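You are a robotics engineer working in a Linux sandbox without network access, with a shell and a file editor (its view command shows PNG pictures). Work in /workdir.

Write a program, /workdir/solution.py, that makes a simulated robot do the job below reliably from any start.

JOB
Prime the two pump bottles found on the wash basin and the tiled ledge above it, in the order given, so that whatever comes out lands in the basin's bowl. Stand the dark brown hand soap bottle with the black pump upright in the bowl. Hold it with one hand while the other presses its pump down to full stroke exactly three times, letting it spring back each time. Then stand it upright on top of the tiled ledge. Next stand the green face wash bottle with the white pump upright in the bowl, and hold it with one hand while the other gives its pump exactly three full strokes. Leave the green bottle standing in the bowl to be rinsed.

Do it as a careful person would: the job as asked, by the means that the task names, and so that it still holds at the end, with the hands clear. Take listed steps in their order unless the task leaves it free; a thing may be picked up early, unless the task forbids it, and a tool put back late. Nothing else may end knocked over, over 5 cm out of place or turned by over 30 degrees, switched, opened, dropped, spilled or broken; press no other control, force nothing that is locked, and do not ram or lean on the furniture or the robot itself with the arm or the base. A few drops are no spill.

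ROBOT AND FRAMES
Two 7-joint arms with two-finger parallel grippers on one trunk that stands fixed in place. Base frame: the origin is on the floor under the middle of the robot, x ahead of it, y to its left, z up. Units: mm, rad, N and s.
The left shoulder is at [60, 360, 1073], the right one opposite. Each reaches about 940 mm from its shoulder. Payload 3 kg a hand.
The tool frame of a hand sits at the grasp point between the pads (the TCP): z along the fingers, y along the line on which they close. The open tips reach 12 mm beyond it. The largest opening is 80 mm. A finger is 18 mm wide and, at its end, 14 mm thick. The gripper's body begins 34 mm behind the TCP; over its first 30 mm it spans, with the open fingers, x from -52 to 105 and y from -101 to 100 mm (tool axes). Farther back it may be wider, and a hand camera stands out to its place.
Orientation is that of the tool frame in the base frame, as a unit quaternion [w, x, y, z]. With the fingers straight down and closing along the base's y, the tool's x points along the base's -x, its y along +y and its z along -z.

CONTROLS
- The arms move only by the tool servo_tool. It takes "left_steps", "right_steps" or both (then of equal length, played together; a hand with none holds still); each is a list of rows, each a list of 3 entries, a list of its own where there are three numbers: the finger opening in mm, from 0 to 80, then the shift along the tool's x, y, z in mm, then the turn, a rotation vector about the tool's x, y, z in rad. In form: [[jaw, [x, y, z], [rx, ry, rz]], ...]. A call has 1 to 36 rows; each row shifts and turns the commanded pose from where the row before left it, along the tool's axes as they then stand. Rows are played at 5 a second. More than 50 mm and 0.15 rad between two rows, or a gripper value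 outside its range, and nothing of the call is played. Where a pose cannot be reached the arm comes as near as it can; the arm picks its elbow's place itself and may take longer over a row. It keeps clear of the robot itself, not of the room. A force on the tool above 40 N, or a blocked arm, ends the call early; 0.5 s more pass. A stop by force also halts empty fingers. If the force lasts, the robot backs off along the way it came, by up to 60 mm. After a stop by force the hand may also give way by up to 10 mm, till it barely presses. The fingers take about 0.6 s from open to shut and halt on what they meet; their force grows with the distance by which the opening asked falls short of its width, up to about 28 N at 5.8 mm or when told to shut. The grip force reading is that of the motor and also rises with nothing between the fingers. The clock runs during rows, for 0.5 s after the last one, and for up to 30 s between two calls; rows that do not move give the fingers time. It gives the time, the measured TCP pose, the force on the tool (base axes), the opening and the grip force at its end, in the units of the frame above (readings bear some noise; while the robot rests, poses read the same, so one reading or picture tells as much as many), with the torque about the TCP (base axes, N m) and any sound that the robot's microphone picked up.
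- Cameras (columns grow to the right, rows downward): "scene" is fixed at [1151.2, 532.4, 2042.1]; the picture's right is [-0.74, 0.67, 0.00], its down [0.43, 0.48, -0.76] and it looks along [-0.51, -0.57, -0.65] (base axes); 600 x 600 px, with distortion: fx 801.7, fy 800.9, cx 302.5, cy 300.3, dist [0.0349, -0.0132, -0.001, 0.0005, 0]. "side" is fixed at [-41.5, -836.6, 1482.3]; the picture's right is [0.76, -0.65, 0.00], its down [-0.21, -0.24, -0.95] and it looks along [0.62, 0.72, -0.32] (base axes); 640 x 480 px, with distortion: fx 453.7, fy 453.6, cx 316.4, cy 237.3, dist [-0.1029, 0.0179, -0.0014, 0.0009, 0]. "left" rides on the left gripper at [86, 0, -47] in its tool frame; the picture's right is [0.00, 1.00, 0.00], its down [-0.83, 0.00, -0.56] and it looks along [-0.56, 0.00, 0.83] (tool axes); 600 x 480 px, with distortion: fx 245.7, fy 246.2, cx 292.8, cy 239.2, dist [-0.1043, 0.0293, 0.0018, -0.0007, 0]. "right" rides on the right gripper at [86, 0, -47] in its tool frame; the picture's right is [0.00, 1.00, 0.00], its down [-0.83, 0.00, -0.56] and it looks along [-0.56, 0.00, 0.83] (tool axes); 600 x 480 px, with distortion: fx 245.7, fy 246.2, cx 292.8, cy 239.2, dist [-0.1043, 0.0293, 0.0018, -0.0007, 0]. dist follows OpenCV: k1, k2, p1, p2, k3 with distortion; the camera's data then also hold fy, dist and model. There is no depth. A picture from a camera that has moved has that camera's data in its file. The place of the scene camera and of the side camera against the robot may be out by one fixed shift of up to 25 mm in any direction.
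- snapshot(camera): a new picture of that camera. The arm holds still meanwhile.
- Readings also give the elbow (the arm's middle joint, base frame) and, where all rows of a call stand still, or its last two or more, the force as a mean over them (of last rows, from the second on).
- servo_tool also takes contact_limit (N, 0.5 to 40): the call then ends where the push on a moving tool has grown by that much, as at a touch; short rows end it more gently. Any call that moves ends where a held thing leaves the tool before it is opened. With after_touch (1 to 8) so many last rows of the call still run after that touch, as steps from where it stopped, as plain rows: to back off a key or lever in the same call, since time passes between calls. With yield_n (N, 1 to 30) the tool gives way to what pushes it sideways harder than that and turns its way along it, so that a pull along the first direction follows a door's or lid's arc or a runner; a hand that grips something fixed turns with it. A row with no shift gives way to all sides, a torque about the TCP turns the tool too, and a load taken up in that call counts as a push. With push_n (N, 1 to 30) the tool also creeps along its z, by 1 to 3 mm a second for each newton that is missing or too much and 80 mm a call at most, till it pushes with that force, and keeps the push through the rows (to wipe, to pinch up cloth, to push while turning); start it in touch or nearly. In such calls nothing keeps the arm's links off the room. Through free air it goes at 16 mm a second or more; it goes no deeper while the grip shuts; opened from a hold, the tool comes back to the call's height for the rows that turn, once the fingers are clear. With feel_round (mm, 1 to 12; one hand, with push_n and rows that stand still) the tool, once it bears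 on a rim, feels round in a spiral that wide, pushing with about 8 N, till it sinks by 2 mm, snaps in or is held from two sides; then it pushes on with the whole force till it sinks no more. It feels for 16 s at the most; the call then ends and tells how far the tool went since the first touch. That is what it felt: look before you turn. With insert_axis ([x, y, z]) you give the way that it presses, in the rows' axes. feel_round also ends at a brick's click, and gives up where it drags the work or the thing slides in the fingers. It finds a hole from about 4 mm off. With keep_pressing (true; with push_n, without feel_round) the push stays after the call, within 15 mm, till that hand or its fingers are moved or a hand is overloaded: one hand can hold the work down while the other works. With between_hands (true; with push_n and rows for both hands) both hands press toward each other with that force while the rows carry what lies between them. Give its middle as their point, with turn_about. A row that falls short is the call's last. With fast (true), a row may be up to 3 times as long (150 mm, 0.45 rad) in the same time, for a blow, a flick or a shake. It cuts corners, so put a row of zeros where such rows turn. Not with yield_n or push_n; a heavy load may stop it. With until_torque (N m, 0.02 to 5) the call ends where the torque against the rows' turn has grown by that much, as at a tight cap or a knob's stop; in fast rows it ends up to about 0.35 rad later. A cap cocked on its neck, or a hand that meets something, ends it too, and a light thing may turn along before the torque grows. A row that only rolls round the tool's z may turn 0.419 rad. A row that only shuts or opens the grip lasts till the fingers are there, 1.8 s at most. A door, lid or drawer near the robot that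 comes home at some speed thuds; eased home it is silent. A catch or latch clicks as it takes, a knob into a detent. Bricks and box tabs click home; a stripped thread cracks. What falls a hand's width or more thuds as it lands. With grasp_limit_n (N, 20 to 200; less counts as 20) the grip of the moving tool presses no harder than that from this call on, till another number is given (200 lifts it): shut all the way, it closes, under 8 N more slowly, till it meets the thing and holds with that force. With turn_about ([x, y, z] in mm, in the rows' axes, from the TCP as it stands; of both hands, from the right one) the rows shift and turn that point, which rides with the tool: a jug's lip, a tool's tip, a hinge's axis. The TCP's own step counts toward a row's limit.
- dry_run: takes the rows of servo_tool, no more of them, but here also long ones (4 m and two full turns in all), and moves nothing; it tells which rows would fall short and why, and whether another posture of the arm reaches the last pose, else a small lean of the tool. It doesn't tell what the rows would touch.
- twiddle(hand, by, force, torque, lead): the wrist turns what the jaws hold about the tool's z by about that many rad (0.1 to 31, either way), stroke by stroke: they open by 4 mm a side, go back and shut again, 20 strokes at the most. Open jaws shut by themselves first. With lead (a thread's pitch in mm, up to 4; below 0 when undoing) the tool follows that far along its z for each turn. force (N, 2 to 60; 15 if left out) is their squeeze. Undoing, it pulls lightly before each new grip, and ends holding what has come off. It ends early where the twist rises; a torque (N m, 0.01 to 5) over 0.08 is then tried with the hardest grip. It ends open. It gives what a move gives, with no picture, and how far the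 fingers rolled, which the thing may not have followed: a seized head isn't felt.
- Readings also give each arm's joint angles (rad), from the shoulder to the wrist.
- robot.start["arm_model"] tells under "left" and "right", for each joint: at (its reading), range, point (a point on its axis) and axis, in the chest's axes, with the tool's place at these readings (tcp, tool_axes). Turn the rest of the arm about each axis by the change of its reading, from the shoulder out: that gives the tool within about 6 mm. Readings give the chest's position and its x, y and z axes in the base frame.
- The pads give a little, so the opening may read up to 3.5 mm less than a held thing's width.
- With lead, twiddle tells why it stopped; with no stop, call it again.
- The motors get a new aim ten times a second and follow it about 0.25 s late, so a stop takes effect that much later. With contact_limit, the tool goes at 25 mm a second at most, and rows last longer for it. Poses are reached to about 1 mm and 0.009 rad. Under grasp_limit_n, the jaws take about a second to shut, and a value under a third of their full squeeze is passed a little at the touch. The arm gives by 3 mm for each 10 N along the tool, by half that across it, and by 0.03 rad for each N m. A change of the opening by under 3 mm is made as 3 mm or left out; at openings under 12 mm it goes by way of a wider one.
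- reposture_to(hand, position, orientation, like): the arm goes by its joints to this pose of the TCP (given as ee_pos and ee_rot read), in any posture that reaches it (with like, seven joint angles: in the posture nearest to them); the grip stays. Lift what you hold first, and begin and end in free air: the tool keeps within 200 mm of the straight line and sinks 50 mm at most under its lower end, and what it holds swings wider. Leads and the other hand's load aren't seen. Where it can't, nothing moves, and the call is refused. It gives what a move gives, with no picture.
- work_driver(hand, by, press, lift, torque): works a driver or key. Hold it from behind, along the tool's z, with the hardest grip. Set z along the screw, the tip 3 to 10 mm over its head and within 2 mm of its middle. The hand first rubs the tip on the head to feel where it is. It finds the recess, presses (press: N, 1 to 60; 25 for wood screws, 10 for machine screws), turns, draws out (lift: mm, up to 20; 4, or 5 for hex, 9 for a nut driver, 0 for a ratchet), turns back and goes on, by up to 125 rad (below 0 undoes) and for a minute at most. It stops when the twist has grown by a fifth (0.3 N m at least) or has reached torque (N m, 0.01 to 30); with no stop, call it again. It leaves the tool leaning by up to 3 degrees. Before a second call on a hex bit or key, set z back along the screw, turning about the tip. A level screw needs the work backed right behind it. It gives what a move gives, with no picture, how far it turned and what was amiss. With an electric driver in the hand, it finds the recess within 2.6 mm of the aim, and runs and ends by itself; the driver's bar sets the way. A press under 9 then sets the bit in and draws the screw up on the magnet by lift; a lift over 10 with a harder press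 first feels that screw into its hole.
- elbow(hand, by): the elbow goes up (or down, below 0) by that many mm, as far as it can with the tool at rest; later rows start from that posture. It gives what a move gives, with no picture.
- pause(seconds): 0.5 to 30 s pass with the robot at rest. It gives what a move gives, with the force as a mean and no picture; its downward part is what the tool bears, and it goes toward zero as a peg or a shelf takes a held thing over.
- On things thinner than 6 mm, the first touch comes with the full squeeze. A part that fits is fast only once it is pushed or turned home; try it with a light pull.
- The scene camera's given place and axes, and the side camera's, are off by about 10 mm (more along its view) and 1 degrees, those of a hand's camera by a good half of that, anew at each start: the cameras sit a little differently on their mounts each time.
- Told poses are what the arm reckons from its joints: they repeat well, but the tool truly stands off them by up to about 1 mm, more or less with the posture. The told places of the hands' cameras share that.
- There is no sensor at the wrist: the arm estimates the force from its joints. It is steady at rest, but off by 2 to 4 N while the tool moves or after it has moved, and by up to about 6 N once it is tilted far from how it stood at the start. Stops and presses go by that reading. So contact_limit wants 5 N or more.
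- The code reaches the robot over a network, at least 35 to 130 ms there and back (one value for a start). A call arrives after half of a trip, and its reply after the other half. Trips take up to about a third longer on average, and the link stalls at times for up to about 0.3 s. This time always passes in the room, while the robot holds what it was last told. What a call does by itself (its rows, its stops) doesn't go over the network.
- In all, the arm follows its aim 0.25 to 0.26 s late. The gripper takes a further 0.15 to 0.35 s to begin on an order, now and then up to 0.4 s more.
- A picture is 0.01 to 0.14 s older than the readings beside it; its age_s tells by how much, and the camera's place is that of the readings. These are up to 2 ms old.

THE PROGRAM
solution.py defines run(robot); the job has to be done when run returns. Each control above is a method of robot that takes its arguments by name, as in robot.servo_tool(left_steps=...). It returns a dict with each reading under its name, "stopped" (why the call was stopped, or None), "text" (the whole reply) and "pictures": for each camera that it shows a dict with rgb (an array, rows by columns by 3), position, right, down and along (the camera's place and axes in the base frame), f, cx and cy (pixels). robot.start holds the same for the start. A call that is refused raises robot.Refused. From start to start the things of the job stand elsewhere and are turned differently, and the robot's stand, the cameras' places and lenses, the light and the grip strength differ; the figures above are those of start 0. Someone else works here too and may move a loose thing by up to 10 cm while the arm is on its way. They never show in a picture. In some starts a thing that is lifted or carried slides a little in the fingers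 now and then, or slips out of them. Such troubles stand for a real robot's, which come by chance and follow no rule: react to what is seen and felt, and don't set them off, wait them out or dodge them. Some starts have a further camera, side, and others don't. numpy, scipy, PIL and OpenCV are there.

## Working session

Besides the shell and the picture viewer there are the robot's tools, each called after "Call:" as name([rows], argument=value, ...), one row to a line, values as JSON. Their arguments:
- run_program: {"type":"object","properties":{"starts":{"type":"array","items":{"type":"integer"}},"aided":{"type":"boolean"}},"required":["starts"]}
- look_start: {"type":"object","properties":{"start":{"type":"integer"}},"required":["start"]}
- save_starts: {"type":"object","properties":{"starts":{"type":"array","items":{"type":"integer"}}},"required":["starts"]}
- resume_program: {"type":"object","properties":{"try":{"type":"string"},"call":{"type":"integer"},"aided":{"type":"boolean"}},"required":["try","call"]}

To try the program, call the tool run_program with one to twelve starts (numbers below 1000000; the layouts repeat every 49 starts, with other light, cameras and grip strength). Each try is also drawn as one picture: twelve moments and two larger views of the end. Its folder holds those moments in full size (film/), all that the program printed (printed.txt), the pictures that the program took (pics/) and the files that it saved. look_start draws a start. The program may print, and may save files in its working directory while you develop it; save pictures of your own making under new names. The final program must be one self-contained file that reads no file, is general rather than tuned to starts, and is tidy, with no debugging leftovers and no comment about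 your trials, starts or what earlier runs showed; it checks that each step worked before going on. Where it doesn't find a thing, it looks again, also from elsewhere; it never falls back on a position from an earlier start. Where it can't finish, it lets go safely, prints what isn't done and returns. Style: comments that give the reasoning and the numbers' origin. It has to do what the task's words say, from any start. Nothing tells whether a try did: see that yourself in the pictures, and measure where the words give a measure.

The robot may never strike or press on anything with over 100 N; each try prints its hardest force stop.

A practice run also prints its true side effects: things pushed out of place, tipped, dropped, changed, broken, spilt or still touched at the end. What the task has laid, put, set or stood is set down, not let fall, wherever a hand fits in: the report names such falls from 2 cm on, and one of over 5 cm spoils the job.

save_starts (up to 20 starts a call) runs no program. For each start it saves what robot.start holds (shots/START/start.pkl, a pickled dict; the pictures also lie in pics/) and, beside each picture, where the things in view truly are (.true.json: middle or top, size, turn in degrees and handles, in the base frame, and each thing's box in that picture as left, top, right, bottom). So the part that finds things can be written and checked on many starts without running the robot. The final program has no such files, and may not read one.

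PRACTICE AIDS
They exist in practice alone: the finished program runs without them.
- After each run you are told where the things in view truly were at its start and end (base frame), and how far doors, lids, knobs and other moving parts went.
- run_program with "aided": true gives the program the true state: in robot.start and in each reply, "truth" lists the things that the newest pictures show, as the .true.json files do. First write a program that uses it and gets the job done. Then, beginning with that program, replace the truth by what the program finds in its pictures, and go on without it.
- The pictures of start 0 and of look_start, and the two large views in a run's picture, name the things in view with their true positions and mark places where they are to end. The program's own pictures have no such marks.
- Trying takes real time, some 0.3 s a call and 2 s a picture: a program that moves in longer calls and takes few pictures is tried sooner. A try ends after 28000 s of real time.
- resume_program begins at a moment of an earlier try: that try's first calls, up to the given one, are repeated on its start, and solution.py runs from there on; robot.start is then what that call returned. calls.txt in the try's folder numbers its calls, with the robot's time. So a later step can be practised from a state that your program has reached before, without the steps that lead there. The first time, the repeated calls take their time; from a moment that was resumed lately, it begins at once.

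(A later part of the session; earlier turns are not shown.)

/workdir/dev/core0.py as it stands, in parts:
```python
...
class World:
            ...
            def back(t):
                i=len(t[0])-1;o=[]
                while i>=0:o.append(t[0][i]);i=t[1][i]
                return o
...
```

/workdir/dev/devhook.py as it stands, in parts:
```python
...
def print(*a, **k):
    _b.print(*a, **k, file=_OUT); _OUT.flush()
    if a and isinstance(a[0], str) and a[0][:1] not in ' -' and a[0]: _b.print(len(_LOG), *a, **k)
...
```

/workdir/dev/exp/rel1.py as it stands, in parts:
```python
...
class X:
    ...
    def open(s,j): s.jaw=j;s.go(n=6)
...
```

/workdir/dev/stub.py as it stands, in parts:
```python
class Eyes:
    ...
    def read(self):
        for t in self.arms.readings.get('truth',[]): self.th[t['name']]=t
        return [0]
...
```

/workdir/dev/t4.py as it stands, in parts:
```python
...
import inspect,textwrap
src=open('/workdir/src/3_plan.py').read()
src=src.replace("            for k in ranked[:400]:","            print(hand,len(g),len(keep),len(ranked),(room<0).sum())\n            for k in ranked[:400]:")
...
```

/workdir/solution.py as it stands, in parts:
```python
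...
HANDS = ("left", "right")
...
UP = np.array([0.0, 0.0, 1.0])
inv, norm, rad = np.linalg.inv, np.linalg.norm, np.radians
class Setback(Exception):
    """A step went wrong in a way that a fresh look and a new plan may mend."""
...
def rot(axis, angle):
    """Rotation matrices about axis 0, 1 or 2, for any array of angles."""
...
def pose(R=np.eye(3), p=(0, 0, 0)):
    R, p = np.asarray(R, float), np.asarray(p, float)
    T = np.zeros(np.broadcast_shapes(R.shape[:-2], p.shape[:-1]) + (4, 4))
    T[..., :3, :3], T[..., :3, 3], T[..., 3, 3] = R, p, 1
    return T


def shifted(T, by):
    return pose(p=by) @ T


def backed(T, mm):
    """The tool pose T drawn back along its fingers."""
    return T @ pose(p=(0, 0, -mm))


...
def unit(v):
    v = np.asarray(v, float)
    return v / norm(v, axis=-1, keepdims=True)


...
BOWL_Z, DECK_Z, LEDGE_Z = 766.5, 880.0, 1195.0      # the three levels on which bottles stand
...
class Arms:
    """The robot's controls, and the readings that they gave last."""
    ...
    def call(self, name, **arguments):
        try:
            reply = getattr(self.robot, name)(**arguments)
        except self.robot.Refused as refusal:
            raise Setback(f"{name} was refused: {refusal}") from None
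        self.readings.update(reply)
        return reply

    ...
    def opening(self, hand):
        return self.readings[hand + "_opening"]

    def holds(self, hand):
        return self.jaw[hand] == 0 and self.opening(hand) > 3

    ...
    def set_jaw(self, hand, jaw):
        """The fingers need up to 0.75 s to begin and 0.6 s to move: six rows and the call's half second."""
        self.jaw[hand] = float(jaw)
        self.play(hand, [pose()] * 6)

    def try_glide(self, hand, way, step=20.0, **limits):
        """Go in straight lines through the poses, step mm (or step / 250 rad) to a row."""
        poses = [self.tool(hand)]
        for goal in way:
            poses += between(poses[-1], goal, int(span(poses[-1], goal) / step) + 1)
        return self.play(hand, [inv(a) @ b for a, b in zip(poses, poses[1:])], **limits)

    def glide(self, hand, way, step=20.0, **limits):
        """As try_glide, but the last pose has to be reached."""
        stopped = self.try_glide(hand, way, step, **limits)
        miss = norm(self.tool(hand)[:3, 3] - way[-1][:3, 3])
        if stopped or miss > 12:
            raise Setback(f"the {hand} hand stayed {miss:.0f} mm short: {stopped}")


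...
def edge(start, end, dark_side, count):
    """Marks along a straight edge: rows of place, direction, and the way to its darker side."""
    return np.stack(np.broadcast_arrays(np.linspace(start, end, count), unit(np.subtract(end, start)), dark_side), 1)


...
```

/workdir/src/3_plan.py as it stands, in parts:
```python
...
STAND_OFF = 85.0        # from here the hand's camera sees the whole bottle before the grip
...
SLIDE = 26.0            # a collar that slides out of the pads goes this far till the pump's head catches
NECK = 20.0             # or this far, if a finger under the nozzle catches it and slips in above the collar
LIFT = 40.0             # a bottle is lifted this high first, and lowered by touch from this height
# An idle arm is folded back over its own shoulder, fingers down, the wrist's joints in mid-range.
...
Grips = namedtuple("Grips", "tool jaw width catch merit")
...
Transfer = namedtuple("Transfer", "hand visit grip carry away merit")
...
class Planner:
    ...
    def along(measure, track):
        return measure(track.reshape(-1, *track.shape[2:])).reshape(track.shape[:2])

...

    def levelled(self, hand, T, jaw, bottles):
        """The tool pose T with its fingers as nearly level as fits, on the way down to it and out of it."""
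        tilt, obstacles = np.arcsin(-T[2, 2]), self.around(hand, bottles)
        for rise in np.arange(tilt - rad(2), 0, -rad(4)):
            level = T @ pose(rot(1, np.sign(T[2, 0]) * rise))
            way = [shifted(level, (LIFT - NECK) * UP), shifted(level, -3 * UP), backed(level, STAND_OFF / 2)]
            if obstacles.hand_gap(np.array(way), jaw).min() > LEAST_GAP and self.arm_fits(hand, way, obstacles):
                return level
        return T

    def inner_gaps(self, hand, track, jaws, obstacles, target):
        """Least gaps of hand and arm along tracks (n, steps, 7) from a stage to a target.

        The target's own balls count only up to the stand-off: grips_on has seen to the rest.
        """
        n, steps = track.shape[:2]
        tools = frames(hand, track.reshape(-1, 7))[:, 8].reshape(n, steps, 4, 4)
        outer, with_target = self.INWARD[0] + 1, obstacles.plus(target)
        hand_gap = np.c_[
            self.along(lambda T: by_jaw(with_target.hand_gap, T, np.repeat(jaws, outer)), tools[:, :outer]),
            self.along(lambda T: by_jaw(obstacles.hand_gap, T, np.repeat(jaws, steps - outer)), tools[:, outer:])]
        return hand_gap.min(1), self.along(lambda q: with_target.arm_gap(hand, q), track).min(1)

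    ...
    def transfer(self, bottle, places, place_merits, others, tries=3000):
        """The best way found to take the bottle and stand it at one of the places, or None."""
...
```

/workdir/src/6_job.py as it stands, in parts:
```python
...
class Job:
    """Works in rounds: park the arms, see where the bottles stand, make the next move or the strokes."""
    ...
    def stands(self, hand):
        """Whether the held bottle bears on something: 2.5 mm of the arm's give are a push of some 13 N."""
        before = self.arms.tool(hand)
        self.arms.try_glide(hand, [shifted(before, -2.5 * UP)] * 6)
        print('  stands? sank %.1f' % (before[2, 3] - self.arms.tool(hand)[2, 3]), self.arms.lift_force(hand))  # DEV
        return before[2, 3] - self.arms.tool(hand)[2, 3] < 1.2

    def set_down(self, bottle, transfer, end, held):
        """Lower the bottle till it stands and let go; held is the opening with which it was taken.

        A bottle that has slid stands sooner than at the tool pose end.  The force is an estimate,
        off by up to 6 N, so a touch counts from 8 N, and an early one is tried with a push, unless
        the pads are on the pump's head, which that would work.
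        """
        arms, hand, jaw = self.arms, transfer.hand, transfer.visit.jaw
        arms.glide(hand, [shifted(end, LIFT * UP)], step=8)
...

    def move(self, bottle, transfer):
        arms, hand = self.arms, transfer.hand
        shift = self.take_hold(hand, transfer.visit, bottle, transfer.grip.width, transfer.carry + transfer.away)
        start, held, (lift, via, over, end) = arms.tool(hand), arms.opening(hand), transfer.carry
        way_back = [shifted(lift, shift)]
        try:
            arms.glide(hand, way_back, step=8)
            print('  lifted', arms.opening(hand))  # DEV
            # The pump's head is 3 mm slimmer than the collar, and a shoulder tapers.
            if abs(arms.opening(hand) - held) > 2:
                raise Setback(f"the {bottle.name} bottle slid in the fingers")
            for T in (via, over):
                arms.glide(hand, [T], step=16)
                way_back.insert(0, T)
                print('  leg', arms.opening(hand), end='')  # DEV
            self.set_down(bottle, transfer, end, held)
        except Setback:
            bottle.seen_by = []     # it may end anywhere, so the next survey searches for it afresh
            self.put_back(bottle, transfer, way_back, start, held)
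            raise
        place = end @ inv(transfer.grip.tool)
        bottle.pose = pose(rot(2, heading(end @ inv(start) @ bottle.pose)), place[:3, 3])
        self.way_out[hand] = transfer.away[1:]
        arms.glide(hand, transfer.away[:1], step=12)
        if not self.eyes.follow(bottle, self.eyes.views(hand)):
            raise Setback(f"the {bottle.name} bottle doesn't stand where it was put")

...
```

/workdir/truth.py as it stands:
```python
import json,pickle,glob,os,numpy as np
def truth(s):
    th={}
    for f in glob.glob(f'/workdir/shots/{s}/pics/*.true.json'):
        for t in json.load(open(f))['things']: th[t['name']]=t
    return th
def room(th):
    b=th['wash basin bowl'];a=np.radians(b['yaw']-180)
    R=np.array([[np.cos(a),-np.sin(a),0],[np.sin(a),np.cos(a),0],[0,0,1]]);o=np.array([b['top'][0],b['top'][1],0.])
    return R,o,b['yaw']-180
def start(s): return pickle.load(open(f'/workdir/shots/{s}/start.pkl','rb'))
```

```bash
cd /workdir && cat src/1_base.py src/2_world.py
```

```text
"""Prime two pump bottles in a wash basin with a two-armed robot.

The program finds the basin and the bottles in its pictures, and plans every
move against a model of the arms and of the fittings round the basin.  Each
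bottle is stood in the bowl and let go, then held by its collar with one hand,
nozzle pointing away from that hand, while the other hand presses the pump.
After every step it looks again, so a bottle that was moved, has slid or has
fallen over is found anew, and is stood up before the job goes on.

Units are mm, rad and N.  Poses are 4 x 4 matrices in the base frame unless a
name or comment says otherwise.  Two more frames are used:
  room:   origin on the floor under the middle of the bowl, u towards the wall,
          v to the left along it, z up;
  bottle: origin in the middle of its foot, x along its nozzle, z up.
"""
from collections import namedtuple
from contextlib import suppress

import cv2
import numpy as np
from scipy.ndimage import map_coordinates
from scipy.optimize import least_squares, minimize
from scipy.spatial.transform import Rotation

HANDS = ("left", "right")
OTHER = {"left": "right", "right": "left"}
UP = np.array([0.0, 0.0, 1.0])
inv, norm, rad = np.linalg.inv, np.linalg.norm, np.radians


class Setback(Exception):
    """A step went wrong in a way that a fresh look and a new plan may mend."""


class GiveUp(Exception):
    """The job can't be finished safely."""


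# ---------------------------------------------------------------- geometry

def rot(axis, angle):
    """Rotation matrices about axis 0, 1 or 2, for any array of angles."""
    angle = np.asarray(angle, float)
    i, j = (axis + 1) % 3, (axis + 2) % 3
    R = np.zeros(angle.shape + (3, 3))
    R[..., axis, axis] = 1
    R[..., i, i] = R[..., j, j] = np.cos(angle)
    R[..., j, i] = np.sin(angle)
    R[..., i, j] = -R[..., j, i]
    return R


def pose(R=np.eye(3), p=(0, 0, 0)):
    R, p = np.asarray(R, float), np.asarray(p, float)
    T = np.zeros(np.broadcast_shapes(R.shape[:-2], p.shape[:-1]) + (4, 4))
    T[..., :3, :3], T[..., :3, 3], T[..., 3, 3] = R, p, 1
    return T


def shifted(T, by):
    return pose(p=by) @ T


def backed(T, mm):
    """The tool pose T drawn back along its fingers."""
    return T @ pose(p=(0, 0, -mm))


def apply(T, points):
    """Points (n, 3) moved by one pose, or by each of a stack of poses."""
    offset = T[..., None, :3, 3] if T.ndim > 2 else T[:3, 3]
    return np.asarray(points, float) @ np.swapaxes(T[..., :3, :3], -1, -2) + offset


def unit(v):
    v = np.asarray(v, float)
    return v / norm(v, axis=-1, keepdims=True)


def wrap(angle):
    return (angle + np.pi) % (2 * np.pi) - np.pi


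def heading(T):
    return np.arctan2(T[..., 1, 0], T[..., 0, 0])


def lies(T):
    """Whether a bottle at the pose T is on its side."""
    return T[2, 2] < 0.5


def turn_between(A, B):
    """Rotation vector, in base axes, that takes pose A to pose B by less than half a turn."""
    R = B[..., :3, :3] @ np.swapaxes(A[..., :3, :3], -1, -2)
    axis = np.stack([R[..., 2, 1] - R[..., 1, 2], R[..., 0, 2] - R[..., 2, 0], R[..., 1, 0] - R[..., 0, 1]], -1)
    length = norm(axis, axis=-1, keepdims=True) + 1e-12
    return axis / length * np.arctan2(length, np.trace(R, axis1=-2, axis2=-1)[..., None] - 1)


def span(A, B):
    """Length of the way between two poses; a turn of 1 rad counts as 250 mm."""
    return max(norm(B[:3, 3] - A[:3, 3]), 250 * norm(turn_between(A, B)))


def between(A, B, count):
    """count evenly spaced poses on the straight way from A (left out) to B."""
    turn = Rotation.from_rotvec(turn_between(A, B) / count).as_matrix()
    shift, poses = (B[..., :3, 3] - A[..., :3, 3]) / count, [A]
    for _ in range(count):
        poses.append(pose(turn @ poses[-1][..., :3, :3], poses[-1][..., :3, 3] + shift))
    return poses[1:]


def combos(*values):
    """Every combination of the values, as one flat array for each."""
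    return [a.ravel() for a in np.meshgrid(*values, indexing="ij")]


def ring(radius, z, count):
    a = np.arange(count) * 2 * np.pi / count
    return np.c_[radius * np.cos(a), radius * np.sin(a), np.full(count, z)]


# -------------------------------------------------------------- kinematics
# Link lengths and joint ranges are those of robot.start["arm_model"], written as
# modified Denavit-Hartenberg rows (a, d, alpha) for the right arm.  The left arm
# is its mirror image at the same joint readings.

LINKS = [pose(rot(0, rad(alpha))) @ pose(p=(a, 0, d)) for a, d, alpha in
         [(0, 333, 0), (0, 0, -90), (0, 316, 90), (82.5, 0, 90), (-82.5, 384, -90), (0, 0, 90), (88, 0, 90)]]
FLANGE = pose(rot(2, 0.75 * np.pi), (0, 0, 207))
FOOT = pose(p=(60, -360, 740))
SHOULDER = (FOOT @ LINKS[0])[:3, 3]
MIRROR = np.diag([1.0, -1, 1, 1])
Q_SIGN = np.array([1.0, 1, 1, -1, 1, -1, 1])
Q_ZERO = np.array([0, 0, 0, 0, 0, np.pi, np.pi / 4])
# The elbow is straight at 0.47 rad, so that is taken as its lower end.
Q_LOW = np.array([-2.86, -1.72, -2.86, 0.47, -2.86, -0.57, -3.64])
Q_HIGH = np.array([2.86, 1.72, 2.86, 3.03, 2.86, 3.12, 2.07])
JOINT_ROOM = 0.17       # plans keep this far from the ends, since the arm may stray from the foreseen posture


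def frames(hand, q):
    """Poses (n, 9, 4, 4) of the foot, the seven links and the tool."""
    angles = np.atleast_2d(q) * Q_SIGN + Q_ZERO
    F = np.empty((len(angles), 9, 4, 4))
    F[:, 0] = FOOT
    for i in range(7):
        F[:, i + 1] = F[:, i] @ LINKS[i] @ pose(rot(2, angles[:, i]))
    F[:, 8] = F[:, 7] @ FLANGE
    if hand == "left":
        F = MIRROR @ F
        F[:, 8] = F[:, 8] @ MIRROR
    return F


def tool_pose(hand, q):
    return frames(hand, q)[0, 8]


def joint_room(q):
    return np.minimum(q - Q_LOW, Q_HIGH - q).min(-1)


def postures(hand, T, rng, samples=24):
    """Joint readings that reach the tool poses T (n, 4, 4), and the index of each one's pose.

    With the last joint fixed the arm has a closed solution: the wrist's distance from
    the shoulder gives the elbow, its direction the joints 5 and 6, the rest the shoulder.
    """
    if hand == "left":
        T = MIRROR @ T @ MIRROR
    spread = (np.arange(samples) + rng.random((len(T), 1))) / samples
    t7 = Q_LOW[6] + spread * (Q_HIGH[6] - Q_LOW[6]) + Q_ZERO[6]
    wrist = T[:, None] @ inv(FLANGE) @ pose(rot(2, -t7)) @ inv(LINKS[6])
    d = np.einsum("...ji,...j->...i", wrist[..., :3, :3], SHOULDER - wrist[..., :3, 3])
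    x, y, z = np.moveaxis(d, -1, 0)
    upper, fore, offset = 316, 384, 82.5
    a, b = np.hypot(upper, offset), np.hypot(fore, offset)
    found = []
    with np.errstate(invalid="ignore", divide="ignore"):
        t4 = -(np.arctan2(offset, upper) + np.arctan2(offset, fore)
               + np.arccos(((d * d).sum(-1) - a * a - b * b) / (2 * a * b)))
        across = offset - offset * np.cos(t4) - upper * np.sin(t4)
        lean = np.arcsin((offset * np.sin(t4) - upper * np.cos(t4) - fore) / np.hypot(x, y))
        for t6 in (lean, np.pi - lean):
            t6 = (t6 - np.arctan2(y, x) + 1) % (2 * np.pi) - 1
            t5 = np.arctan2(z / across, (np.cos(t6) * x - np.sin(t6) * y) / across)
            R = wrist[..., :3, :3]
            for link, angle in ((5, t6), (4, t5), (3, t4)):
                R = R @ rot(2, -angle) @ LINKS[link][:3, :3].T
            for k in (1, -1):
                angles = [np.arctan2(k * R[..., 1, 2], k * R[..., 0, 2]), k * np.arccos(R[..., 2, 2]),
                          np.arctan2(k * R[..., 2, 1], -k * R[..., 2, 0]), t4, t5, t6, t7]
                found.append((np.stack(angles, -1) - Q_ZERO) * Q_SIGN)
    Q = np.concatenate(found, 1)
    usable = joint_room(Q) > JOINT_ROOM
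    return Q[usable], np.nonzero(usable)[0]


def jacobian(q):
    """The right tool's poses, and its motion (n, 7, 6) for each joint; 300 mm count as 1 rad."""
    F = frames("right", q)
    axes = F[:, 1:8, :3, 2] * Q_SIGN[:, None]
    return F[:, 8], np.concatenate([np.cross(axes, F[:, 8:, :3, 3] - F[:, 1:8, :3, 3]) / 300, axes], 2)


def least_change(J, motion):
    return (J @ np.linalg.solve(np.swapaxes(J, 1, 2) @ J + 1e-4 * np.eye(6), motion[..., None]))[..., 0]


def follow(hand, q, way, counts):
    """Foresee the joints while servo_tool takes the tool straight from pose to pose of way.

    servo_tool makes the least joint change for each bit of the way; this does the same in
    counts steps to a leg, by the midpoint rule.  It takes n start postures and n poses for each
    leg.  Returns the joints (n, steps, 7) and, for each start, the least room to a joint's end,
    which is below 0 where the arm can't follow.
    """
    if hand == "left":
        way = [MIRROR @ T @ MIRROR for T in way]
    q = np.array(np.broadcast_to(q, (len(way[0]), 7)))
    last, track, room = frames("right", q)[:, 8], [q], np.full(len(q), np.inf)
    for goal, count in zip(way, counts):
        for T in between(last, goal, count):
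            q, live = q.copy(), np.nonzero(room > 0)[0]
            if len(live):
                here, J = jacobian(q[live])
                miss = np.c_[(T[live, :3, 3] - here[:, :3, 3]) / 300, turn_between(here, T[live])]
                first = least_change(J, miss)
                step = least_change(jacobian(q[live] + first / 2)[1], miss)
                q[live] += step
                # Near a singular posture the two guesses differ, or the joints have to race.
                wild = (norm(step - first, axis=1) > 0.12) | (norm(step, axis=1) > 5 * norm(miss, axis=1) + 0.02)
                room[live] = np.minimum(room[live], np.where(wild, -1, joint_room(q[live])))
            track.append(q)
        last = goal
    return np.stack(track, 1), room

# ------------------------------------------------------- shapes and clearance
# The robot and the bottles are covered with balls (x, y, z, radius), the fittings with
# boxes and upright posts.  Sizes were measured in close pictures, the bowl's by touch.

# Balls in the links' frames, some 8 mm larger than the links.
LINK_BALLS = {
    0: [(0, 0, 70, 85), (-80, 0, 50, 85)],
    1: [(0, -75, 0, 62), (0, -20, 0, 64), (0, 0, -130, 68)],
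    2: [(0, 0, 20, 64), (0, 0, 75, 62), (0, -80, 15, 66), (0, -155, 0, 66)],
    3: [(0, 0, -85, 66), (40, 25, -30, 64), (82, 58, 0, 62), (82, 10, 0, 63)],
    4: [(0, 0, 10, 63), (0, 0, 58, 62), (-45, 40, 25, 64), (-82, 85, 0, 66)],
    5: [(0, 0, -220, 65), (0, 45, -180, 56), (0, 75, -140, 44), (0, 85, -100, 42), (0, 90, -55, 46),
        (0, 82, 0, 57), (0, 35, 0, 57)],
    6: [(0, 0, 5, 56), (45, 10, 5, 56), (88, 42, 0, 54), (88, 5, 0, 53), (88, -28, 0, 52)],
    7: [(0, 0, 72, 51), (42, 42, 83, 36)]}
ARM_LINK = np.array([link for link, balls in LINK_BALLS.items() for _ in balls])
ARM_BALLS = np.array([ball for balls in LINK_BALLS.values() for ball in balls], float)
# The gripper's body tapers to a palm 32 mm thick; then its camera, the camera's stalk,
# and the box on the other side.
PALM_BALLS = np.array(
    [(x, y, -45.5, 12) for x in (-5, 5) for y in np.linspace(-89, 89, 16)]
    + [(0, y, -64, 24) for y in np.linspace(-78, 78, 9)]
    + [(0, y, -88, 33 - abs(y) / 9) for y in np.linspace(-78, 78, 7)]
    + [(0, y, -110, 24) for y in (-75, 75)]
    + [(92, 0, -66, 23), (68, 0, -79, 11), (50, 0, -86, 11), (-38, 0, -55, 21), (-38, 0, -72, 21)])
# One finger, with y counted from the face of its pad.
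FINGER_BALLS = np.array([(-3, 7, 5, 7), (3, 7, 5, 7), (-3, 7, -3, 7), (3, 7, -3, 7), (-3, 12, -12, 8),
                         (3, 12, -12, 8), (0, 15, -21, 11), (0, 15, -30, 11.5)])


def hand_balls(jaw):
    finger = FINGER_BALLS + (0, jaw / 2, 0, 0)
    return np.r_[PALM_BALLS, finger, finger * (1, -1, 1, 1)]


def moved(T, balls):
    centres = apply(T, balls[:, :3])
    return np.concatenate([centres, np.broadcast_to(balls[:, 3:], centres.shape[:-1] + (1,))], -1)


def arm_balls(F):
    links = F[:, ARM_LINK, :3]
    centres = np.einsum("nsij,sj->nsi", links[..., :3], ARM_BALLS[:, :3]) + links[..., 3]
    return np.concatenate([centres, np.broadcast_to(ARM_BALLS[:, 3:], centres.shape[:-1] + (1,))], -1)


def robot_balls(hand, q, jaw):
    F = frames(hand, q)
    return np.concatenate([arm_balls(F), moved(F[:, 8], hand_balls(jaw))], 1)


def ball_gap(A, B):
    """Least gap between each set of balls in A (n, a, 4) and the balls B (b, 4) or (n, b, 4)."""
    A, B = A.astype("f4"), B.astype("f4")
    a, b = A[..., :3], B[..., :3]
    square = (a * a).sum(-1)[..., None] + (b * b).sum(-1)[..., None, :] - 2 * a @ np.swapaxes(b, -1, -2)
    return ((np.sqrt(np.abs(square)) - B[..., None, :, 3]).min(-1) - A[..., 3]).min(-1)


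def box(u0, u1, v0, v1, z0, z1):
    """A solid is its middle, its half sizes and the radius by which its plan is rounded out."""
    return (u0 + u1) / 2, (v0 + v1) / 2, (z0 + z1) / 2, (u1 - u0) / 2, (v1 - v0) / 2, (z1 - z0) / 2, 0


def post(u, v, radius, z0, z1):
    return u, v, (z0 + z1) / 2, 0, 0, (z1 - z0) / 2, radius


def solid_gap(centres, radii, solids):
    """Least gap between each set of balls (n, a) and the solids."""
    centres, solids = centres.astype("f4"), solids.astype("f4")
    u, v, z = (np.maximum(np.abs(centres[..., i, None] - solids[:, i]) - solids[:, 3 + i], 0) for i in range(3))
    flat = np.maximum(np.sqrt(u * u + v * v) - solids[:, 6], 0)
    return (np.sqrt((flat * flat + z * z).min(-1)) - radii).min(-1)


BOWL_Z, DECK_Z, LEDGE_Z = 766.5, 880.0, 1195.0      # the three levels on which bottles stand
WALL_U = 290.0                                      # the tiled wall, and the ledge's front edge
DRAIN = np.array([35.0, 0.0])
FITTINGS = np.array([
    box(WALL_U, 900, -1150, 412, 0, LEDGE_Z), box(495, 900, -2000, 2000, 0, 2500),
    box(455, 900, -300, 330, 1270, 2100),           # mirror
    box(290, 900, 360, 1600, 1270, 2200),           # wall cabinet with its handles
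    box(-290, 900, 470, 2000, 0, 895), box(20, 900, 510, 2000, 0, 1170),    # counter, things on it
    box(-150, 900, -1500, -1000, 0, 2500),          # shower curtain
    box(275, 900, -740, -480, 900, 1150),           # flush plate
    # The basin: its floor, and its sloping sides as two steps, the upper one being rim and deck.
    box(-197, 290, -300, 300, 600, BOWL_Z),
    box(-197, -110, -300, 300, 600, 820), box(105, 290, -300, 300, 600, 820),
    box(-197, 290, -300, -165, 600, 820), box(-197, 290, 165, 300, 600, 820),
    box(-197, -145, -300, 300, 600, DECK_Z), box(135, 290, -300, 300, 600, DECK_Z),
    box(-197, 290, -300, -230, 600, DECK_Z), box(-197, 290, 230, 300, 600, DECK_Z),
    # The tap's body, spout and lever, and the plug on the deck.
    post(238, 12, 23, 880, 1015), box(125, 238, -6, 30, 932, 963), box(150, 238, -2, 26, 1005, 1018),
    post(240, 245, 28, 880, 910),
    # What stands at the ledge's two ends: spray bottle, boxes, basket and plaster box.
    post(436, -269, 17, 1195, 1293), box(400, 500, -432, -322, 1195, 1305),
    box(325, 500, -1150, -535, 1195, 1420), box(330, 400, 290, 405, 1195, 1270)])
# In the base frame: the robot's own table and mast, and the room behind it, which no camera shows.
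ROBOT_STAND = np.array([box(-200, 165, -480, 480, 680, 740), box(-175, -65, -55, 55, 740, 1750),
                        box(-2000, -330, -2000, 2000, 0, 2500)])


class Bottle:
    """Shape of one pump bottle, in the bottle frame, and where it was last seen."""

    STROKE = 11.0

    def __init__(self, name, half_axes, long_axis, shoulder, collar, top, nozzle):
        self.name, self.half_axes, self.long_axis = name, half_axes, long_axis
        self.shoulder, self.collar, self.top, self.nozzle = shoulder, collar, top, nozzle
        self.middle, self.pose, self.doubts, self.seen_by = top / 2 * UP, None, None, []
        (long, short), (low, high, neck) = half_axes, collar
        oval = rot(2, long_axis)
        columns = [oval @ (x, 0, 0) for x in {long - short, short - long}]
        self.body_balls = np.array(
            [(*(c + (0, 0, z)), short) for c in columns for z in np.linspace(short, low + 1 - short, 5)]
            + [(*(oval @ (p * (long - 8, short - 8, 1))), 8) for p in ring(1, 8, 8)]
            + [(0, 0, (low + high) / 2, neck)])
        self.pump_balls = np.array(
            [(0, 0, top - 9, 9)] + [(*p, 5.5) for p in ring(neck - 6.5, top - 5, 6)]
            + [(f * nozzle, 0, top - drop, 4.5) for f, drop in ((0.45, 4), (0.6, 4), (0.76, 5), (0.92, 9))])
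        self.balls = np.r_[self.body_balls, self.pump_balls]


def the_bottles():
    """collar is its lower edge, upper edge and radius; nozzle is its reach from the axis."""
    return (Bottle("hand soap", half_axes=(34, 24.5), long_axis=rad(-28), shoulder=94,
                   collar=(121, 138, 13.3), top=168, nozzle=42),
            Bottle("face wash", half_axes=(32, 32), long_axis=0, shoulder=87,
                   collar=(113, 131, 14.5), top=160, nozzle=39))


class Obstacles:
    """The fittings, at the room's pose, and some balls: bottles and an arm that stands still."""

    def __init__(self, room, *balls):
        self.room, self.to_room = room, inv(room)
        self.balls = np.concatenate([np.array([[0, 0, 0, 1.0]]), *balls])

    def plus(self, *balls):
        return Obstacles(self.room, self.balls, *balls)

    def gap(self, balls):
        """Least gap for each set of balls (n, a, 4); in batches, which keeps the arrays small."""
        gaps = [np.empty(0)]
        for i in range(0, len(balls), 64):
            B = balls[i:i + 64]
            centres, radii = B[..., :3], B[..., 3]
            gaps.append(np.minimum.reduce([solid_gap(apply(self.to_room, centres), radii, FITTINGS),
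                                           solid_gap(centres, radii, ROBOT_STAND), ball_gap(B, self.balls)]))
        return np.concatenate(gaps)

    def hand_gap(self, T, jaw):
        return self.gap(moved(T, hand_balls(jaw)))

    def arm_gap(self, hand, q, load=None):
        """Gap of the links to the obstacles, and of wrist, gripper and load to their own arm."""
        F = frames(hand, q)
        arm = arm_balls(F)
        front = [arm[:, ARM_LINK >= 6], moved(F[:, 8], PALM_BALLS[32:])]
        if load is not None:
            front.append(moved(F[:, 8], load))
        own = ball_gap(np.concatenate(front, 1), arm[:, ARM_LINK <= 3])
        return np.minimum(self.gap(arm[:, ARM_LINK >= 2]), own)

    def whole_gap(self, hand, q, jaw):
        return np.minimum(self.arm_gap(hand, q), self.hand_gap(frames(hand, q)[:, 8], jaw))
```

```bash
cd /workdir && cat dev/exp/cases.py; cat dev/catch.py | head -40; OMP_NUM_THREADS=1 python3 dev/catch.py 2>&1 | tail -50; ls runs | tail -30
```

```text
import pickle,numpy as np
CASES=[('013_start132',19),('014_start200',132),('016_start209',103),('019_start215',23),('019_start216',23),('019_start223',137),('019_start225',102),('020_start229',163),('024_start241',101),('024_start241',159),('024_start243',126),('024_start248',None)]
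for run,g in CASES:
    st,log=pickle.load(open('/workdir/runs/%s/log.pkl'%run,'rb'))
    if g is None: g=[i for i,(n,k,r) in enumerate(log,1) if n=='servo_tool' and list(k.values())[0][0][0]==0][0]
    i=[i for i,(n,k,r) in enumerate(log,1) if i>g and 'contact_limit' in k][0]
    h='left' if 'left_steps' in log[g-1][1] else 'right'
    print(run,'resume at',i-1,h,'grip z',log[g-1][2][h+'_ee_pos'][2],'z before',log[i-2][2][h+'_ee_pos'][2],'touch',log[i-1][2][h+'_ee_pos'][2],'o',log[i-2][2][h+'_opening'])
import pickle,sys,glob,numpy as np;sys.path[:0]=['/workdir']
from truth import truth
from scipy.spatial.transform import Rotation
def Rm(q): w,x,y,z=q;return Rotation.from_quat([x,y,z,w]).as_matrix()
rows=[]
for d in sorted(sum((glob.glob(a) for a in sys.argv[1:]),[])):
    try: st,log=pickle.load(open(d+'/log.pkl','rb'))
    except Exception: continue
    th=truth(int(d.split('start')[1])%49)
    B={'soap':[np.array(th['hand soap bottle']['centre'][:2]),np.radians(th['hand soap bottle']['yaw']-152)],'green':[np.array(th['face wash bottle']['centre'][:2]),np.radians(th['face wash bottle']['yaw']-90)]}
    prev={'left':80,'right':80};grip={};last=dict(st)
    lev=lambda z:max([l for l in(766.5,880,1195) if l+60<z and (l!=880 or z>970)]+[766.5])
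    for i,(n,k,r) in enumerate(log,1):
        if n!='servo_tool': continue
        h='left' if 'left_steps' in k else 'right';j=k[h+'_steps'][0][0]
        if j==0 and prev[h]>0 and r[h+'_opening']>15 and np.abs(np.array(k[h+'_steps'][0][1])).max()==0: grip[h]=(i,r,[])
        elif j==0 and h in grip: grip[h][2].append((i,r))
        if j>0 and h in grip:
            i0,g,seq=grip.pop(h)
            if seq:
                p=np.array(g[h+'_ee_pos']);R=Rm(g[h+'_ee_rot']);nm=min(B,key=lambda b:np.linalg.norm(B[b][0]-p[:2]));ok=np.linalg.norm(B[nm][0]-p[:2])<40
                rel=(np.degrees(B[nm][1]-np.arctan2(R[1,2],R[0,2]))+180)%360-180
                q=seq[-1][1];R2=Rm(q[h+'_ee_rot']);z=q[h+'_ee_pos'][2];sl=(z-lev(z))-(p[2]-lev(p[2]))
                B[nm]=[np.array(q[h+'_ee_pos'][:2]),B[nm][1]+np.arctan2(R2[1,2],R2[0,2])-np.arctan2(R[1,2],R[0,2])]
                o=[s[1][h+'_opening'] for s in seq]
                rows.append((d[5:],nm,ok,abs(rel),np.degrees(np.arcsin(-R[2,2])),g[h+'_opening'],g[h+'_grasp_force'],sl,o))
        prev[h]=j
for r in rows:
    if r[7]>5 or min(r[8])<r[5]-2: print(r[0],r[1],'' if r[2] else '?','nozzle %.0f tilt %.0f o %.1f F %.0f slide %.0f'%r[3:8],r[8])
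for nm in ('soap','green'):
    for c in (True,False):
        s=[r for r in rows if r[1]==nm and r[2] and r[5]<35 and (abs(np.sin(np.radians(r[3])))>0.8)==c]
        print(nm,'catch' if c else 'other',len(s),'slid',sum(r[7]>5 for r in s),'out',sum(min(r[8])<3 for r in s))
print('body',sum(r[5]>35 for r in rows))
soap catch 0 slid 0 out 0
soap other 0 slid 0 out 0
green catch 0 slid 0 out 0
green other 0 slid 0 out 0
body 0
025_start249
025_start250
025_start254
025_start258
025_start263
025_start270
025_start275
025_start281
025_start288
025_start292
025_start294
025_start299
026_start258
027_start258
028_start258
029_start248
030_start258
031_start225
032_start225
033_start225
034_start225
035_start225
036_start225
037_start225
038_start225
039_start258
040_start258
041_start225
042_start225
043_start258
```

```bash
cd /workdir && cat dev/early.py; OMP_NUM_THREADS=1 python3 dev/early.py 2>&1 | tail -50; sed -n 95,125p runs/025_start258/calls.txt | cut -c1-200
```

```text
import pickle,sys,glob,numpy as np
from scipy.spatial.transform import Rotation
for d in sorted(sum((glob.glob(a) for a in sys.argv[1:]),[])):
    try: st,log=pickle.load(open(d+'/log.pkl','rb'))
    except Exception: continue
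    prev={'left':80,'right':80};grip=None
    for i,(n,k,r) in enumerate(log,1):
        if n!='servo_tool': continue
        h='left' if 'left_steps' in k else 'right';j=k[h+'_steps'][0][0]
        if j==0 and prev[h]>0: grip=(i,r[h+'_opening'],r[h+'_ee_pos'][2])
        if j>0 and prev[h]==0 and grip[1]>15:
            q=log[i-2][2] if h+'_ee_pos' in log[i-2][2] else r;z=q[h+'_ee_pos'][2]
            lev=lambda z:max([l for l in(766.5,880,1195) if l+40<z and (l!=880 or z>990)]+[766.5])
            sl=(z-lev(z))-(grip[2]-lev(grip[2]))
            w,x,y,zz=q[h+'_ee_rot'];R=Rotation.from_quat([x,y,zz,w]).as_matrix()
            if sl>8: print(d[5:],'grip call',grip[0],'before open',i-1,h,'level',lev(z),'slide %.0f'%sl,'o',grip[1],q[h+'_opening'],'tilt %.0f'%np.degrees(np.arcsin(-R[2,2])),'top' if R[2,0]>0 else 'und','soap' if grip[2]-lev(grip[2])>130 else 'green','next z',[round(log[m][2].get(h+'_ee_pos',[0,0,0])[2]-z) for m in range(i-1,i+2)])
        prev[h]=j
95 198.9 s snapshot
96 199.1 s snapshot
97 199.2 s snapshot
98 201.0 s servo_tool
99 201.1 s snapshot
100 202.4 s servo_tool
101 202.4 s snapshot
102 204.0 s servo_tool
103 206.3 s servo_tool
104 208.1 s servo_tool
105 214.5 s servo_tool
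106 220.9 s servo_tool
107 221.7 s servo_tool
108 224.7 s servo_tool
109 226.8 s servo_tool
110 228.1 s servo_tool
111 230.3 s servo_tool
112 232.3 s servo_tool
113 232.3 s snapshot
114 234.4 s servo_tool
115 240.9 s servo_tool
116 243.5 s servo_tool
117 247.8 s servo_tool
118 247.9 s snapshot
119 248.0 s snapshot
120 248.1 s snapshot
121 248.2 s snapshot
122 259.2 s servo_tool
123 261.2 s servo_tool
124 262.9 s servo_tool
125 263.0 s snapshot
```

```bash
cd /workdir && OMP_NUM_THREADS=1 python3 dev/catch.py 'runs/00[1-8]_*' 'runs/01[2-9]_*' 'runs/02[0-5]_*' 2>&1 | tail -50;  OMP_NUM_THREADS=1 python3 dev/early.py 'runs/00[1-8]_*' 'runs/01[2-9]_*' 'runs/02[0-5]_*' 2>&1 | tail -40; cat runs/025_start258/printed.txt
```

```text
/workdir/dev/catch.py:26: RuntimeWarning: invalid value encountered in arcsin
  rows.append((d[5:],nm,ok,abs(rel),np.degrees(np.arcsin(-R[2,2])),g[h+'_opening'],g[h+'_grasp_force'],sl,o))
013_start103 green ? nozzle 25 tilt 0 o 28.2 F 34 slide 77 [23.2, 0.0, 0.0, 0.0, 0.0, 0.0, 0.0, 0.0, 0.0, 0.0, 0.0, 0.0, 0.0, 0.0, 0.0, 0.0, 0.0, 0.0, 0.0, 0.0, 0.0, 0.0, 0.0, 0.0]
013_start128 soap  nozzle 100 tilt 20 o 27.5 F 24 slide 7 [27.5, 27.5, 27.5, 27.5, 27.5]
013_start132 soap  nozzle 30 tilt 20 o 28.6 F 26 slide 21 [23.7, 23.7, 23.7, 23.7]
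014_start200 soap  nozzle 100 tilt 20 o 27.7 F 34 slide 7 [27.7, 27.7, 27.7, 27.3, 27.3, 27.3]
014_start200 soap  nozzle 90 tilt 30 o 28.5 F 34 slide 20 [27.7, 27.7, 26.9, 26.9, 26.9, 26.9]
016_start200 soap  nozzle 120 tilt 20 o 28.5 F 34 slide 15 [28.9, 28.9, 28.9, 28.9, 28.9, 28.9]
016_start207 green  nozzle 10 tilt 20 o 28.2 F 22 slide 103 [28.2, 0.0, 0.0]
016_start209 soap  nozzle 6 tilt 20 o 28.4 F 29 slide 26 [23.8, 23.8, 23.8, 23.8]
017_start207 soap ? nozzle 80 tilt 82 o 63.2 F 22 slide 45 [63.2, 63.2, 62.2, 62.2, 61.9, 61.9]
018_start200 soap ? nozzle 173 tilt 82 o 67.9 F 34 slide 48 [67.9, 67.9, 67.9, 67.9, 67.9]
019_start215 soap  nozzle 56 tilt 50 o 28.1 F 36 slide 32 [23.9, 23.9, 23.9, 23.9]
019_start216 soap  nozzle 27 tilt 20 o 28.8 F 28 slide 31 [23.8, 23.8, 23.8, 23.8]
019_start218 green  nozzle 143 tilt 30 o 63.1 F 39 slide 7 [62.9, 62.3, 61.8, 61.8, 61.8, 61.8]
019_start223 green  nozzle 90 tilt 30 o 27.4 F 35 slide 18 [27.4, 27.4, 27.4, 27.4, 27.4, 27.4]
019_start225 soap  nozzle 59 tilt 20 o 28.3 F 43 slide 20 [23.5, 23.5, 23.5, 23.5]
020_start227 soap  nozzle 62 tilt 20 o 28.3 F 36 slide 14 [28.0, 28.0, 28.0, 28.0, 28.0, 28.0]
020_start228 soap  nozzle 98 tilt 30 o 28.7 F 34 slide 15 [28.2, 28.2, 28.2, 28.1, 28.1, 28.1]
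020_start229 green  nozzle 90 tilt 30 o 27.5 F 26 slide 98 [0.0, 0.0]
020_start229 green ? nozzle 90 tilt 30 o 28.1 F 26 slide 19 [26.2, 26.0, 26.0, 26.0, 26.0]
020_start230 green  nozzle 60 tilt 40 o 28.1 F 26 slide 6 [28.1, 28.1, 27.5, 27.5, 27.5, 27.5]
020_start231 soap  nozzle 67 tilt 40 o 27.8 F 22 slide 14 [27.8, 27.5, 27.5, 27.5, 27.5, 27.5]
024_start241 soap  nozzle 86 tilt 30 o 28.7 F 22 slide 20 [27.4, 26.1, 26.1, 26.1, 26.1]
024_start241 green  nozzle 65 tilt 40 o 28.7 F 22 slide 31 [23.4, 23.4, 23.4, 23.4]
024_start242 soap  nozzle 67 tilt 50 o 27.7 F 36 slide 8 [27.4, 27.4, 27.3, 27.3, 27.3, 27.3, 27.3]
024_start243 green  nozzle 10 tilt 20 o 28.2 F 30 slide 23 [23.5, 23.5, 23.5, 23.5]
024_start243 green  nozzle 5 tilt 30 o 28.9 F 30 slide 102 [28.9, 0.0, 0.0]
024_start243 green ? nozzle 51 tilt nan o 61.5 F 30 slide 34 [61.5, 61.5, 61.5, 61.5, 61.5]
024_start247 soap  nozzle 23 tilt 10 o 28.3 F 29 slide 15 [28.3, 28.3, 28.3, 28.3, 28.3, 28.3]
024_start248 soap  nozzle 99 tilt 30 o 28.8 F 32 slide 24 [23.2, 23.2, 23.2, 23.2]
soap catch 102 slid 12 out 0
soap other 47 slid 4 out 0
green catch 44 slid 4 out 1
green other 19 slid 3 out 2
body 8
013_start103 grip call 211 before open 227 left level 880 slide 221 o 28.5 58.0 tilt 33 und green next z [0, -129, -217]
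013_start126 grip call 145 before open 161 right level 880 slide 163 o 28.7 57.6 tilt 43 und green next z [0, -97, -207]
013_start128 grip call 111 before open 127 right level 1195 slide 66 o 27.5 58.1 tilt 65 und soap next z [0, -15, 7]
013_start132 grip call 19 before open 26 left level 766.5 slide 21 o 28.6 23.7 tilt 20 top soap next z [-1, 29, -920]
014_start200 grip call 132 before open 138 left level 1195 slide 20 o 28.5 26.9 tilt 30 top soap next z [0, -1, 22]
016_start200 grip call 102 before open 108 left level 1195 slide 15 o 28.5 28.9 tilt 20 top soap next z [0, -16, -16]
016_start207 grip call 126 before open 129 left level 1195 slide 103 o 28.2 0.0 tilt 20 top green next z [31, 15, -19]
016_start209 grip call 103 before open 107 left level 766.5 slide 26 o 28.4 23.8 tilt 20 und soap next z [0, -26, -26]
017_start207 grip call 19 before open 25 right level 1195 slide 45 o 63.2 61.9 tilt -0 top green next z [0, -7, -7]
018_start200 grip call 36 before open 41 right level 1195 slide 48 o 67.9 67.9 tilt -0 top green next z [0, -3, -1274]
019_start215 grip call 23 before open 27 right level 880 slide 32 o 28.1 23.9 tilt 50 top soap next z [0, -12, -12]
019_start216 grip call 23 before open 27 left level 880 slide 31 o 28.8 23.8 tilt 20 top soap next z [0, -31, -31]
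019_start223 grip call 137 before open 143 left level 766.5 slide 18 o 27.4 27.4 tilt 30 und green next z [0, -22, -22]
019_start225 grip call 102 before open 106 right level 766.5 slide 20 o 28.3 23.5 tilt 20 und soap next z [0, -1, -1]
020_start227 grip call 104 before open 110 left level 1195 slide 14 o 28.3 28.0 tilt 20 top soap next z [0, -17, -17]
020_start228 grip call 26 before open 32 left level 766.5 slide 15 o 28.7 28.1 tilt 30 top soap next z [0, -17, -17]
020_start229 grip call 127 before open 129 left level 1195 slide 98 o 27.5 0.0 tilt 30 und green next z [25, -7, -17]
020_start229 grip call 163 before open 168 left level 766.5 slide 19 o 28.1 26.0 tilt 30 und green next z [0, -20, -20]
020_start231 grip call 102 before open 108 right level 1195 slide 14 o 27.8 27.5 tilt 40 top soap next z [0, -17, -16]
024_start241 grip call 101 before open 106 right level 1195 slide 20 o 28.7 26.1 tilt 30 top soap next z [0, -20, -20]
024_start241 grip call 159 before open 163 left level 1195 slide 31 o 28.7 23.4 tilt 40 top green next z [1, -33, -33]
024_start242 grip call 105 before open 112 left level 1195 slide 8 o 27.7 27.3 tilt 50 top soap next z [0, -12, -12]
024_start243 grip call 126 before open 130 right level 1195 slide 23 o 28.2 23.5 tilt 19 und green next z [0, -26, -26]
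024_start243 grip call 153 before open 156 right level 1195 slide 102 o 28.9 0.0 tilt 30 und green next z [118, 97, -19]
024_start243 grip call 175 before open 180 right level 1195 slide 34 o 61.5 61.5 tilt 0 top green next z [0, -2, -1268]
024_start247 grip call 25 before open 31 left level 766.5 slide 15 o 28.3 28.3 tilt 10 top soap next z [0, -18, -17]
024_start248 grip call 26 before open 30 right level 880 slide 24 o 28.8 23.2 tilt 30 top soap next z [0, -4, -4]
Setback: the hand soap bottle doesn't stand where it was put
The hand soap bottle wasn't seen at the end.
```

```bash
cd /workdir && python3 - <<'EOF'
import re
p='src/3_plan.py';s=open(p).read()
s=s.replace("NECK = 20.0             # or this far, if a finger under the nozzle catches it and slips in above the collar\n","")
a=s.index("    def levelled(");b=s.index("    def inner_gaps(")
lev=s[a:b];s=s[:a]+s[b:]
open(p,'w').write(s)
open('dev/exp/levelled.txt','w').write(lev)
p='src/6_job.py';s=open(p).read()
a=s.index("    def set_down(");b=s.index("    def move(")
new='''    def unhook(self, transfer, end):
        """Work the open hand free of a bottle that stands, or leans, with its nozzle caught on a finger.

        A finger (18 mm) only just fits between collar and nozzle (20 mm), and drawn straight back
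        would drag the bottle along.  So it sinks first, into the 8 mm of room that every place
        leaves under the pose end, with a nudge to and fro if it sticks; then it steps past the
        nozzle's tip, as far as the other finger lets it, and only then draws back.
        """
        arms, hand, grip = self.arms, transfer.hand, transfer.grip
        for nudge in (0, 12, -12):
            arms.try_glide(hand, [backed(arms.tool(hand), -nudge)], step=2.5, contact_limit=8)
            height = arms.tool(hand)[2, 3] - end[2, 3]
            arms.try_glide(hand, [shifted(arms.tool(hand), -(height + 8) * UP)], step=4, contact_limit=12)
            print('  unhook', nudge, '%.1f' % (arms.tool(hand)[2, 3] - end[2, 3]))  # DEV
            if arms.tool(hand)[2, 3] - end[2, 3] < 8:
                break
        aside = np.sign(grip.tool[0, 1]) * ((grip.jaw - grip.width) / 2 - 3)
        arms.try_glide(hand, [arms.tool(hand) @ pose(p=(0, aside, 0))], step=3, contact_limit=8)
        arms.try_glide(hand, [backed(arms.tool(hand), STAND_OFF / 2)], step=6)

    def set_down(self, transfer, end, held):
        """Lower the bottle till it stands and let go; held is the opening with which it was taken.

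        A bottle that has slid stands sooner than at the tool pose end.  The force is an estimate,
        off by up to 6 N, so a touch counts from 8 N, and an early one is tried with a push, unless
        the pads are on the pump's head, which that would work.
        """
        arms, hand, jaw = self.arms, transfer.hand, transfer.grip.jaw
        arms.glide(hand, [shifted(end, LIFT * UP)], step=8)
        for _ in range(6):
            touched = arms.try_glide(hand, [shifted(end, -15 * UP)], step=2.5, contact_limit=8)
            early = arms.tool(hand)[2, 3] - end[2, 3] > 4
            print('  down', touched and touched[:20], '%.1f' % (arms.tool(hand)[2, 3] - end[2, 3]), arms.opening(hand))  # DEV
            if not (touched and arms.holds(hand)):
                break
            if not early or arms.opening(hand) < held - 2 or self.stands(hand):
                if early:
                    # The nozzle may have come to lie on a finger, which has to sink away before it moves far.
                    arms.set_jaw(hand, min(jaw, held + 10))
                    arms.try_glide(hand, [end], step=4, contact_limit=12)
                    print('  sunk', '%.1f' % (arms.tool(hand)[2, 3] - end[2, 3]))  # DEV
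                arms.set_jaw(hand, jaw)
                # Still up there, the finger under the nozzle has come to rest on the collar's upper edge.
                if transfer.grip.catch and arms.tool(hand)[2, 3] - end[2, 3] > 14:
                    self.unhook(transfer, end)
                return
        raise Setback("the bottle wasn't felt to stand")

    def put_back(self, transfer, way, start, held):
        """After a mishap, stand the bottle where it came from or, failing that, on what is straight below."""
        arms, hand = self.arms, transfer.hand
        try:
            if arms.holds(hand):
                arms.glide(hand, way, step=12)
                return self.set_down(transfer, start, held)
        except Setback:
            if arms.holds(hand):
                arms.try_glide(hand, [shifted(arms.tool(hand), (BOWL_Z - LEDGE_Z - 100) * UP)], step=4, contact_limit=8)
                arms.set_jaw(hand, 80)
        # The bottle is loose somewhere under the fingers, so they leave it upward.
        above = shifted(arms.tool(hand), 20 * UP)
        self.way_out[hand] = [above, backed(above, STAND_OFF)]

'''
s=s[:a]+new+s[b:]
s=s.replace("            self.set_down(bottle, transfer, end, held)\n","""            # Hanging by its pump it may come off the fingers awry, so that is done at the lower of the two places.
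            if arms.opening(hand) < held - 3 and end[2, 3] > start[2, 3] + 50:
                raise Setback(f"the {bottle.name} bottle slid on the way")
            self.set_down(transfer, end, held)
""")
s=s.replace("self.put_back(bottle, transfer, way_back, start, held)","self.put_back(transfer, way_back, start, held)")
open(p,'w').write(s)
EOF
cat > dev/exp/unhook.py <<'EOF'

# ---- experiment: resume with a slid bottle 40 mm over its place, and run the real set_down
SIGN = None
def run(robot):
    job = Job.__new__(Job); arms = job.arms = Arms(robot)
    h = [h for h in HANDS if 15 < robot.start[h + '_opening'] < 35][0]; arms.jaw[h] = 0
    T = arms.tool(h); end = shifted(T, -40 * UP); f = unit(T[:3, 2] * (1, 1, 0)); F = np.c_[f, np.cross(UP, f), UP]
    def pic(tag):
        r = arms.call('snapshot', camera=h); th = {t['name']: t for t in r.get('truth', [])}; out = None
        for n in ('hand soap', 'face wash'):
            b, q = th.get(n + ' bottle'), th.get(n + ' pump')
            if b and norm(b['centre'] - end[:3, 3]) < 220:
                _b.print(tag, 'tcp', np.round((arms.tool(h)[:3, 3] - end[:3, 3]) @ F, 1), n, np.round((b['centre'] - end[:3, 3]) @ F, 1), 'tilt', b.get('tilt'), 'pump', q and q.get('now'))
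                out = rad(b['yaw'] - (152 if n == 'hand soap' else 90))
        return out
    yaw = pic('start')
    tool = inv(pose(rot(2, yaw))) @ T
    _b.print('across', tool[0, 1])
    tr = Transfer(h, None, Grips(tool, 58, 26.6, True, 0), None, None, 0)
    global print; print = _b.print
    job.set_down(tr, end, 28.5); pic('let go')
    arms.glide(h, [backed(end, STAND_OFF)], step=12); pic('away')
EOF
cat dev/devhook.py; python3 build.py dev && cat dev/exp/unhook.py >> solution.py; python3 dev/exp/cases.py
```

```text
import pickle as _pickle, time as _time, traceback as _tb
np.set_printoptions(precision=1, suppress=True, linewidth=200)
_LOG = []
import builtins as _b
_OUT = open('trace.txt', 'w')
def print(*a, **k):
    _b.print(*a, **k, file=_OUT); _OUT.flush()
    if a and isinstance(a[0], str) and a[0][:1] not in ' -' and a[0]: _b.print(len(_LOG), *a, **k)
def DESC(room,T):
    T=inv(room)@T;z=T[:3,2];return '(%.0f,%.0f,%.0f b%.0f t%.0f %s)'%(*T[:3,3],np.degrees(np.arctan2(z[1],z[0])),np.degrees(np.arcsin(-np.clip(z[2],-1,1))),'top' if T[2,0]>0 else 'und')
_call0, _run0 = Arms.call, run
def _call(self, name, **k):
    q0 = {h: self.joints(h) for h in HANDS}
    try:
        r = _call0(self, name, **k)
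    except Setback as e:
        print('  REFUSED', len(_LOG), str(e)[:200]); raise
    _LOG.append((name, k, dict(r)))
    return r
Arms.call = _call
def run(robot):
    try: _run0(robot)
    except Exception: _tb.print_exc(); print(_tb.format_exc()[-900:])
    finally:
        print('calls', len(_LOG), 'cpu %.0f' % _time.process_time())
        _pickle.dump((robot.start, _LOG), open('log.pkl', 'wb'))
dev 1688 lines
013_start132 resume at 25 left grip z 1012.5 z before 921.5 touch 919.9 o 23.7
014_start200 resume at 136 left grip z 899.8 z before 1368.1 touch 1348.0 o 26.9
016_start209 resume at 106 left grip z 900.5 z before 940.1 touch 926.9 o 23.8
019_start215 resume at 26 right grip z 1014.2 z before 1054.6 touch 1046.5 o 23.9
019_start216 resume at 26 left grip z 1012.9 z before 1052.5 touch 1043.8 o 23.8
019_start223 resume at 141 left grip z 1323.5 z before 933.0 touch 913.1 o 27.4
019_start225 resume at 105 right grip z 899.8 z before 940.2 touch 919.4 o 23.5
020_start229 resume at 167 left grip z 1322.6 z before 932.7 touch 913.0 o 26.0
024_start241 resume at 105 right grip z 900.5 z before 1367.9 touch 1348.6 o 26.1
024_start241 resume at 162 left grip z 1323.1 z before 1362.5 touch 1353.8 o 23.4
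024_start243 resume at 129 right grip z 1320.0 z before 1359.5 touch 1343.4 o 23.5
024_start248 resume at 29 right grip z 1013.7 z before 1054.4 touch 1037.4 o 23.2
```

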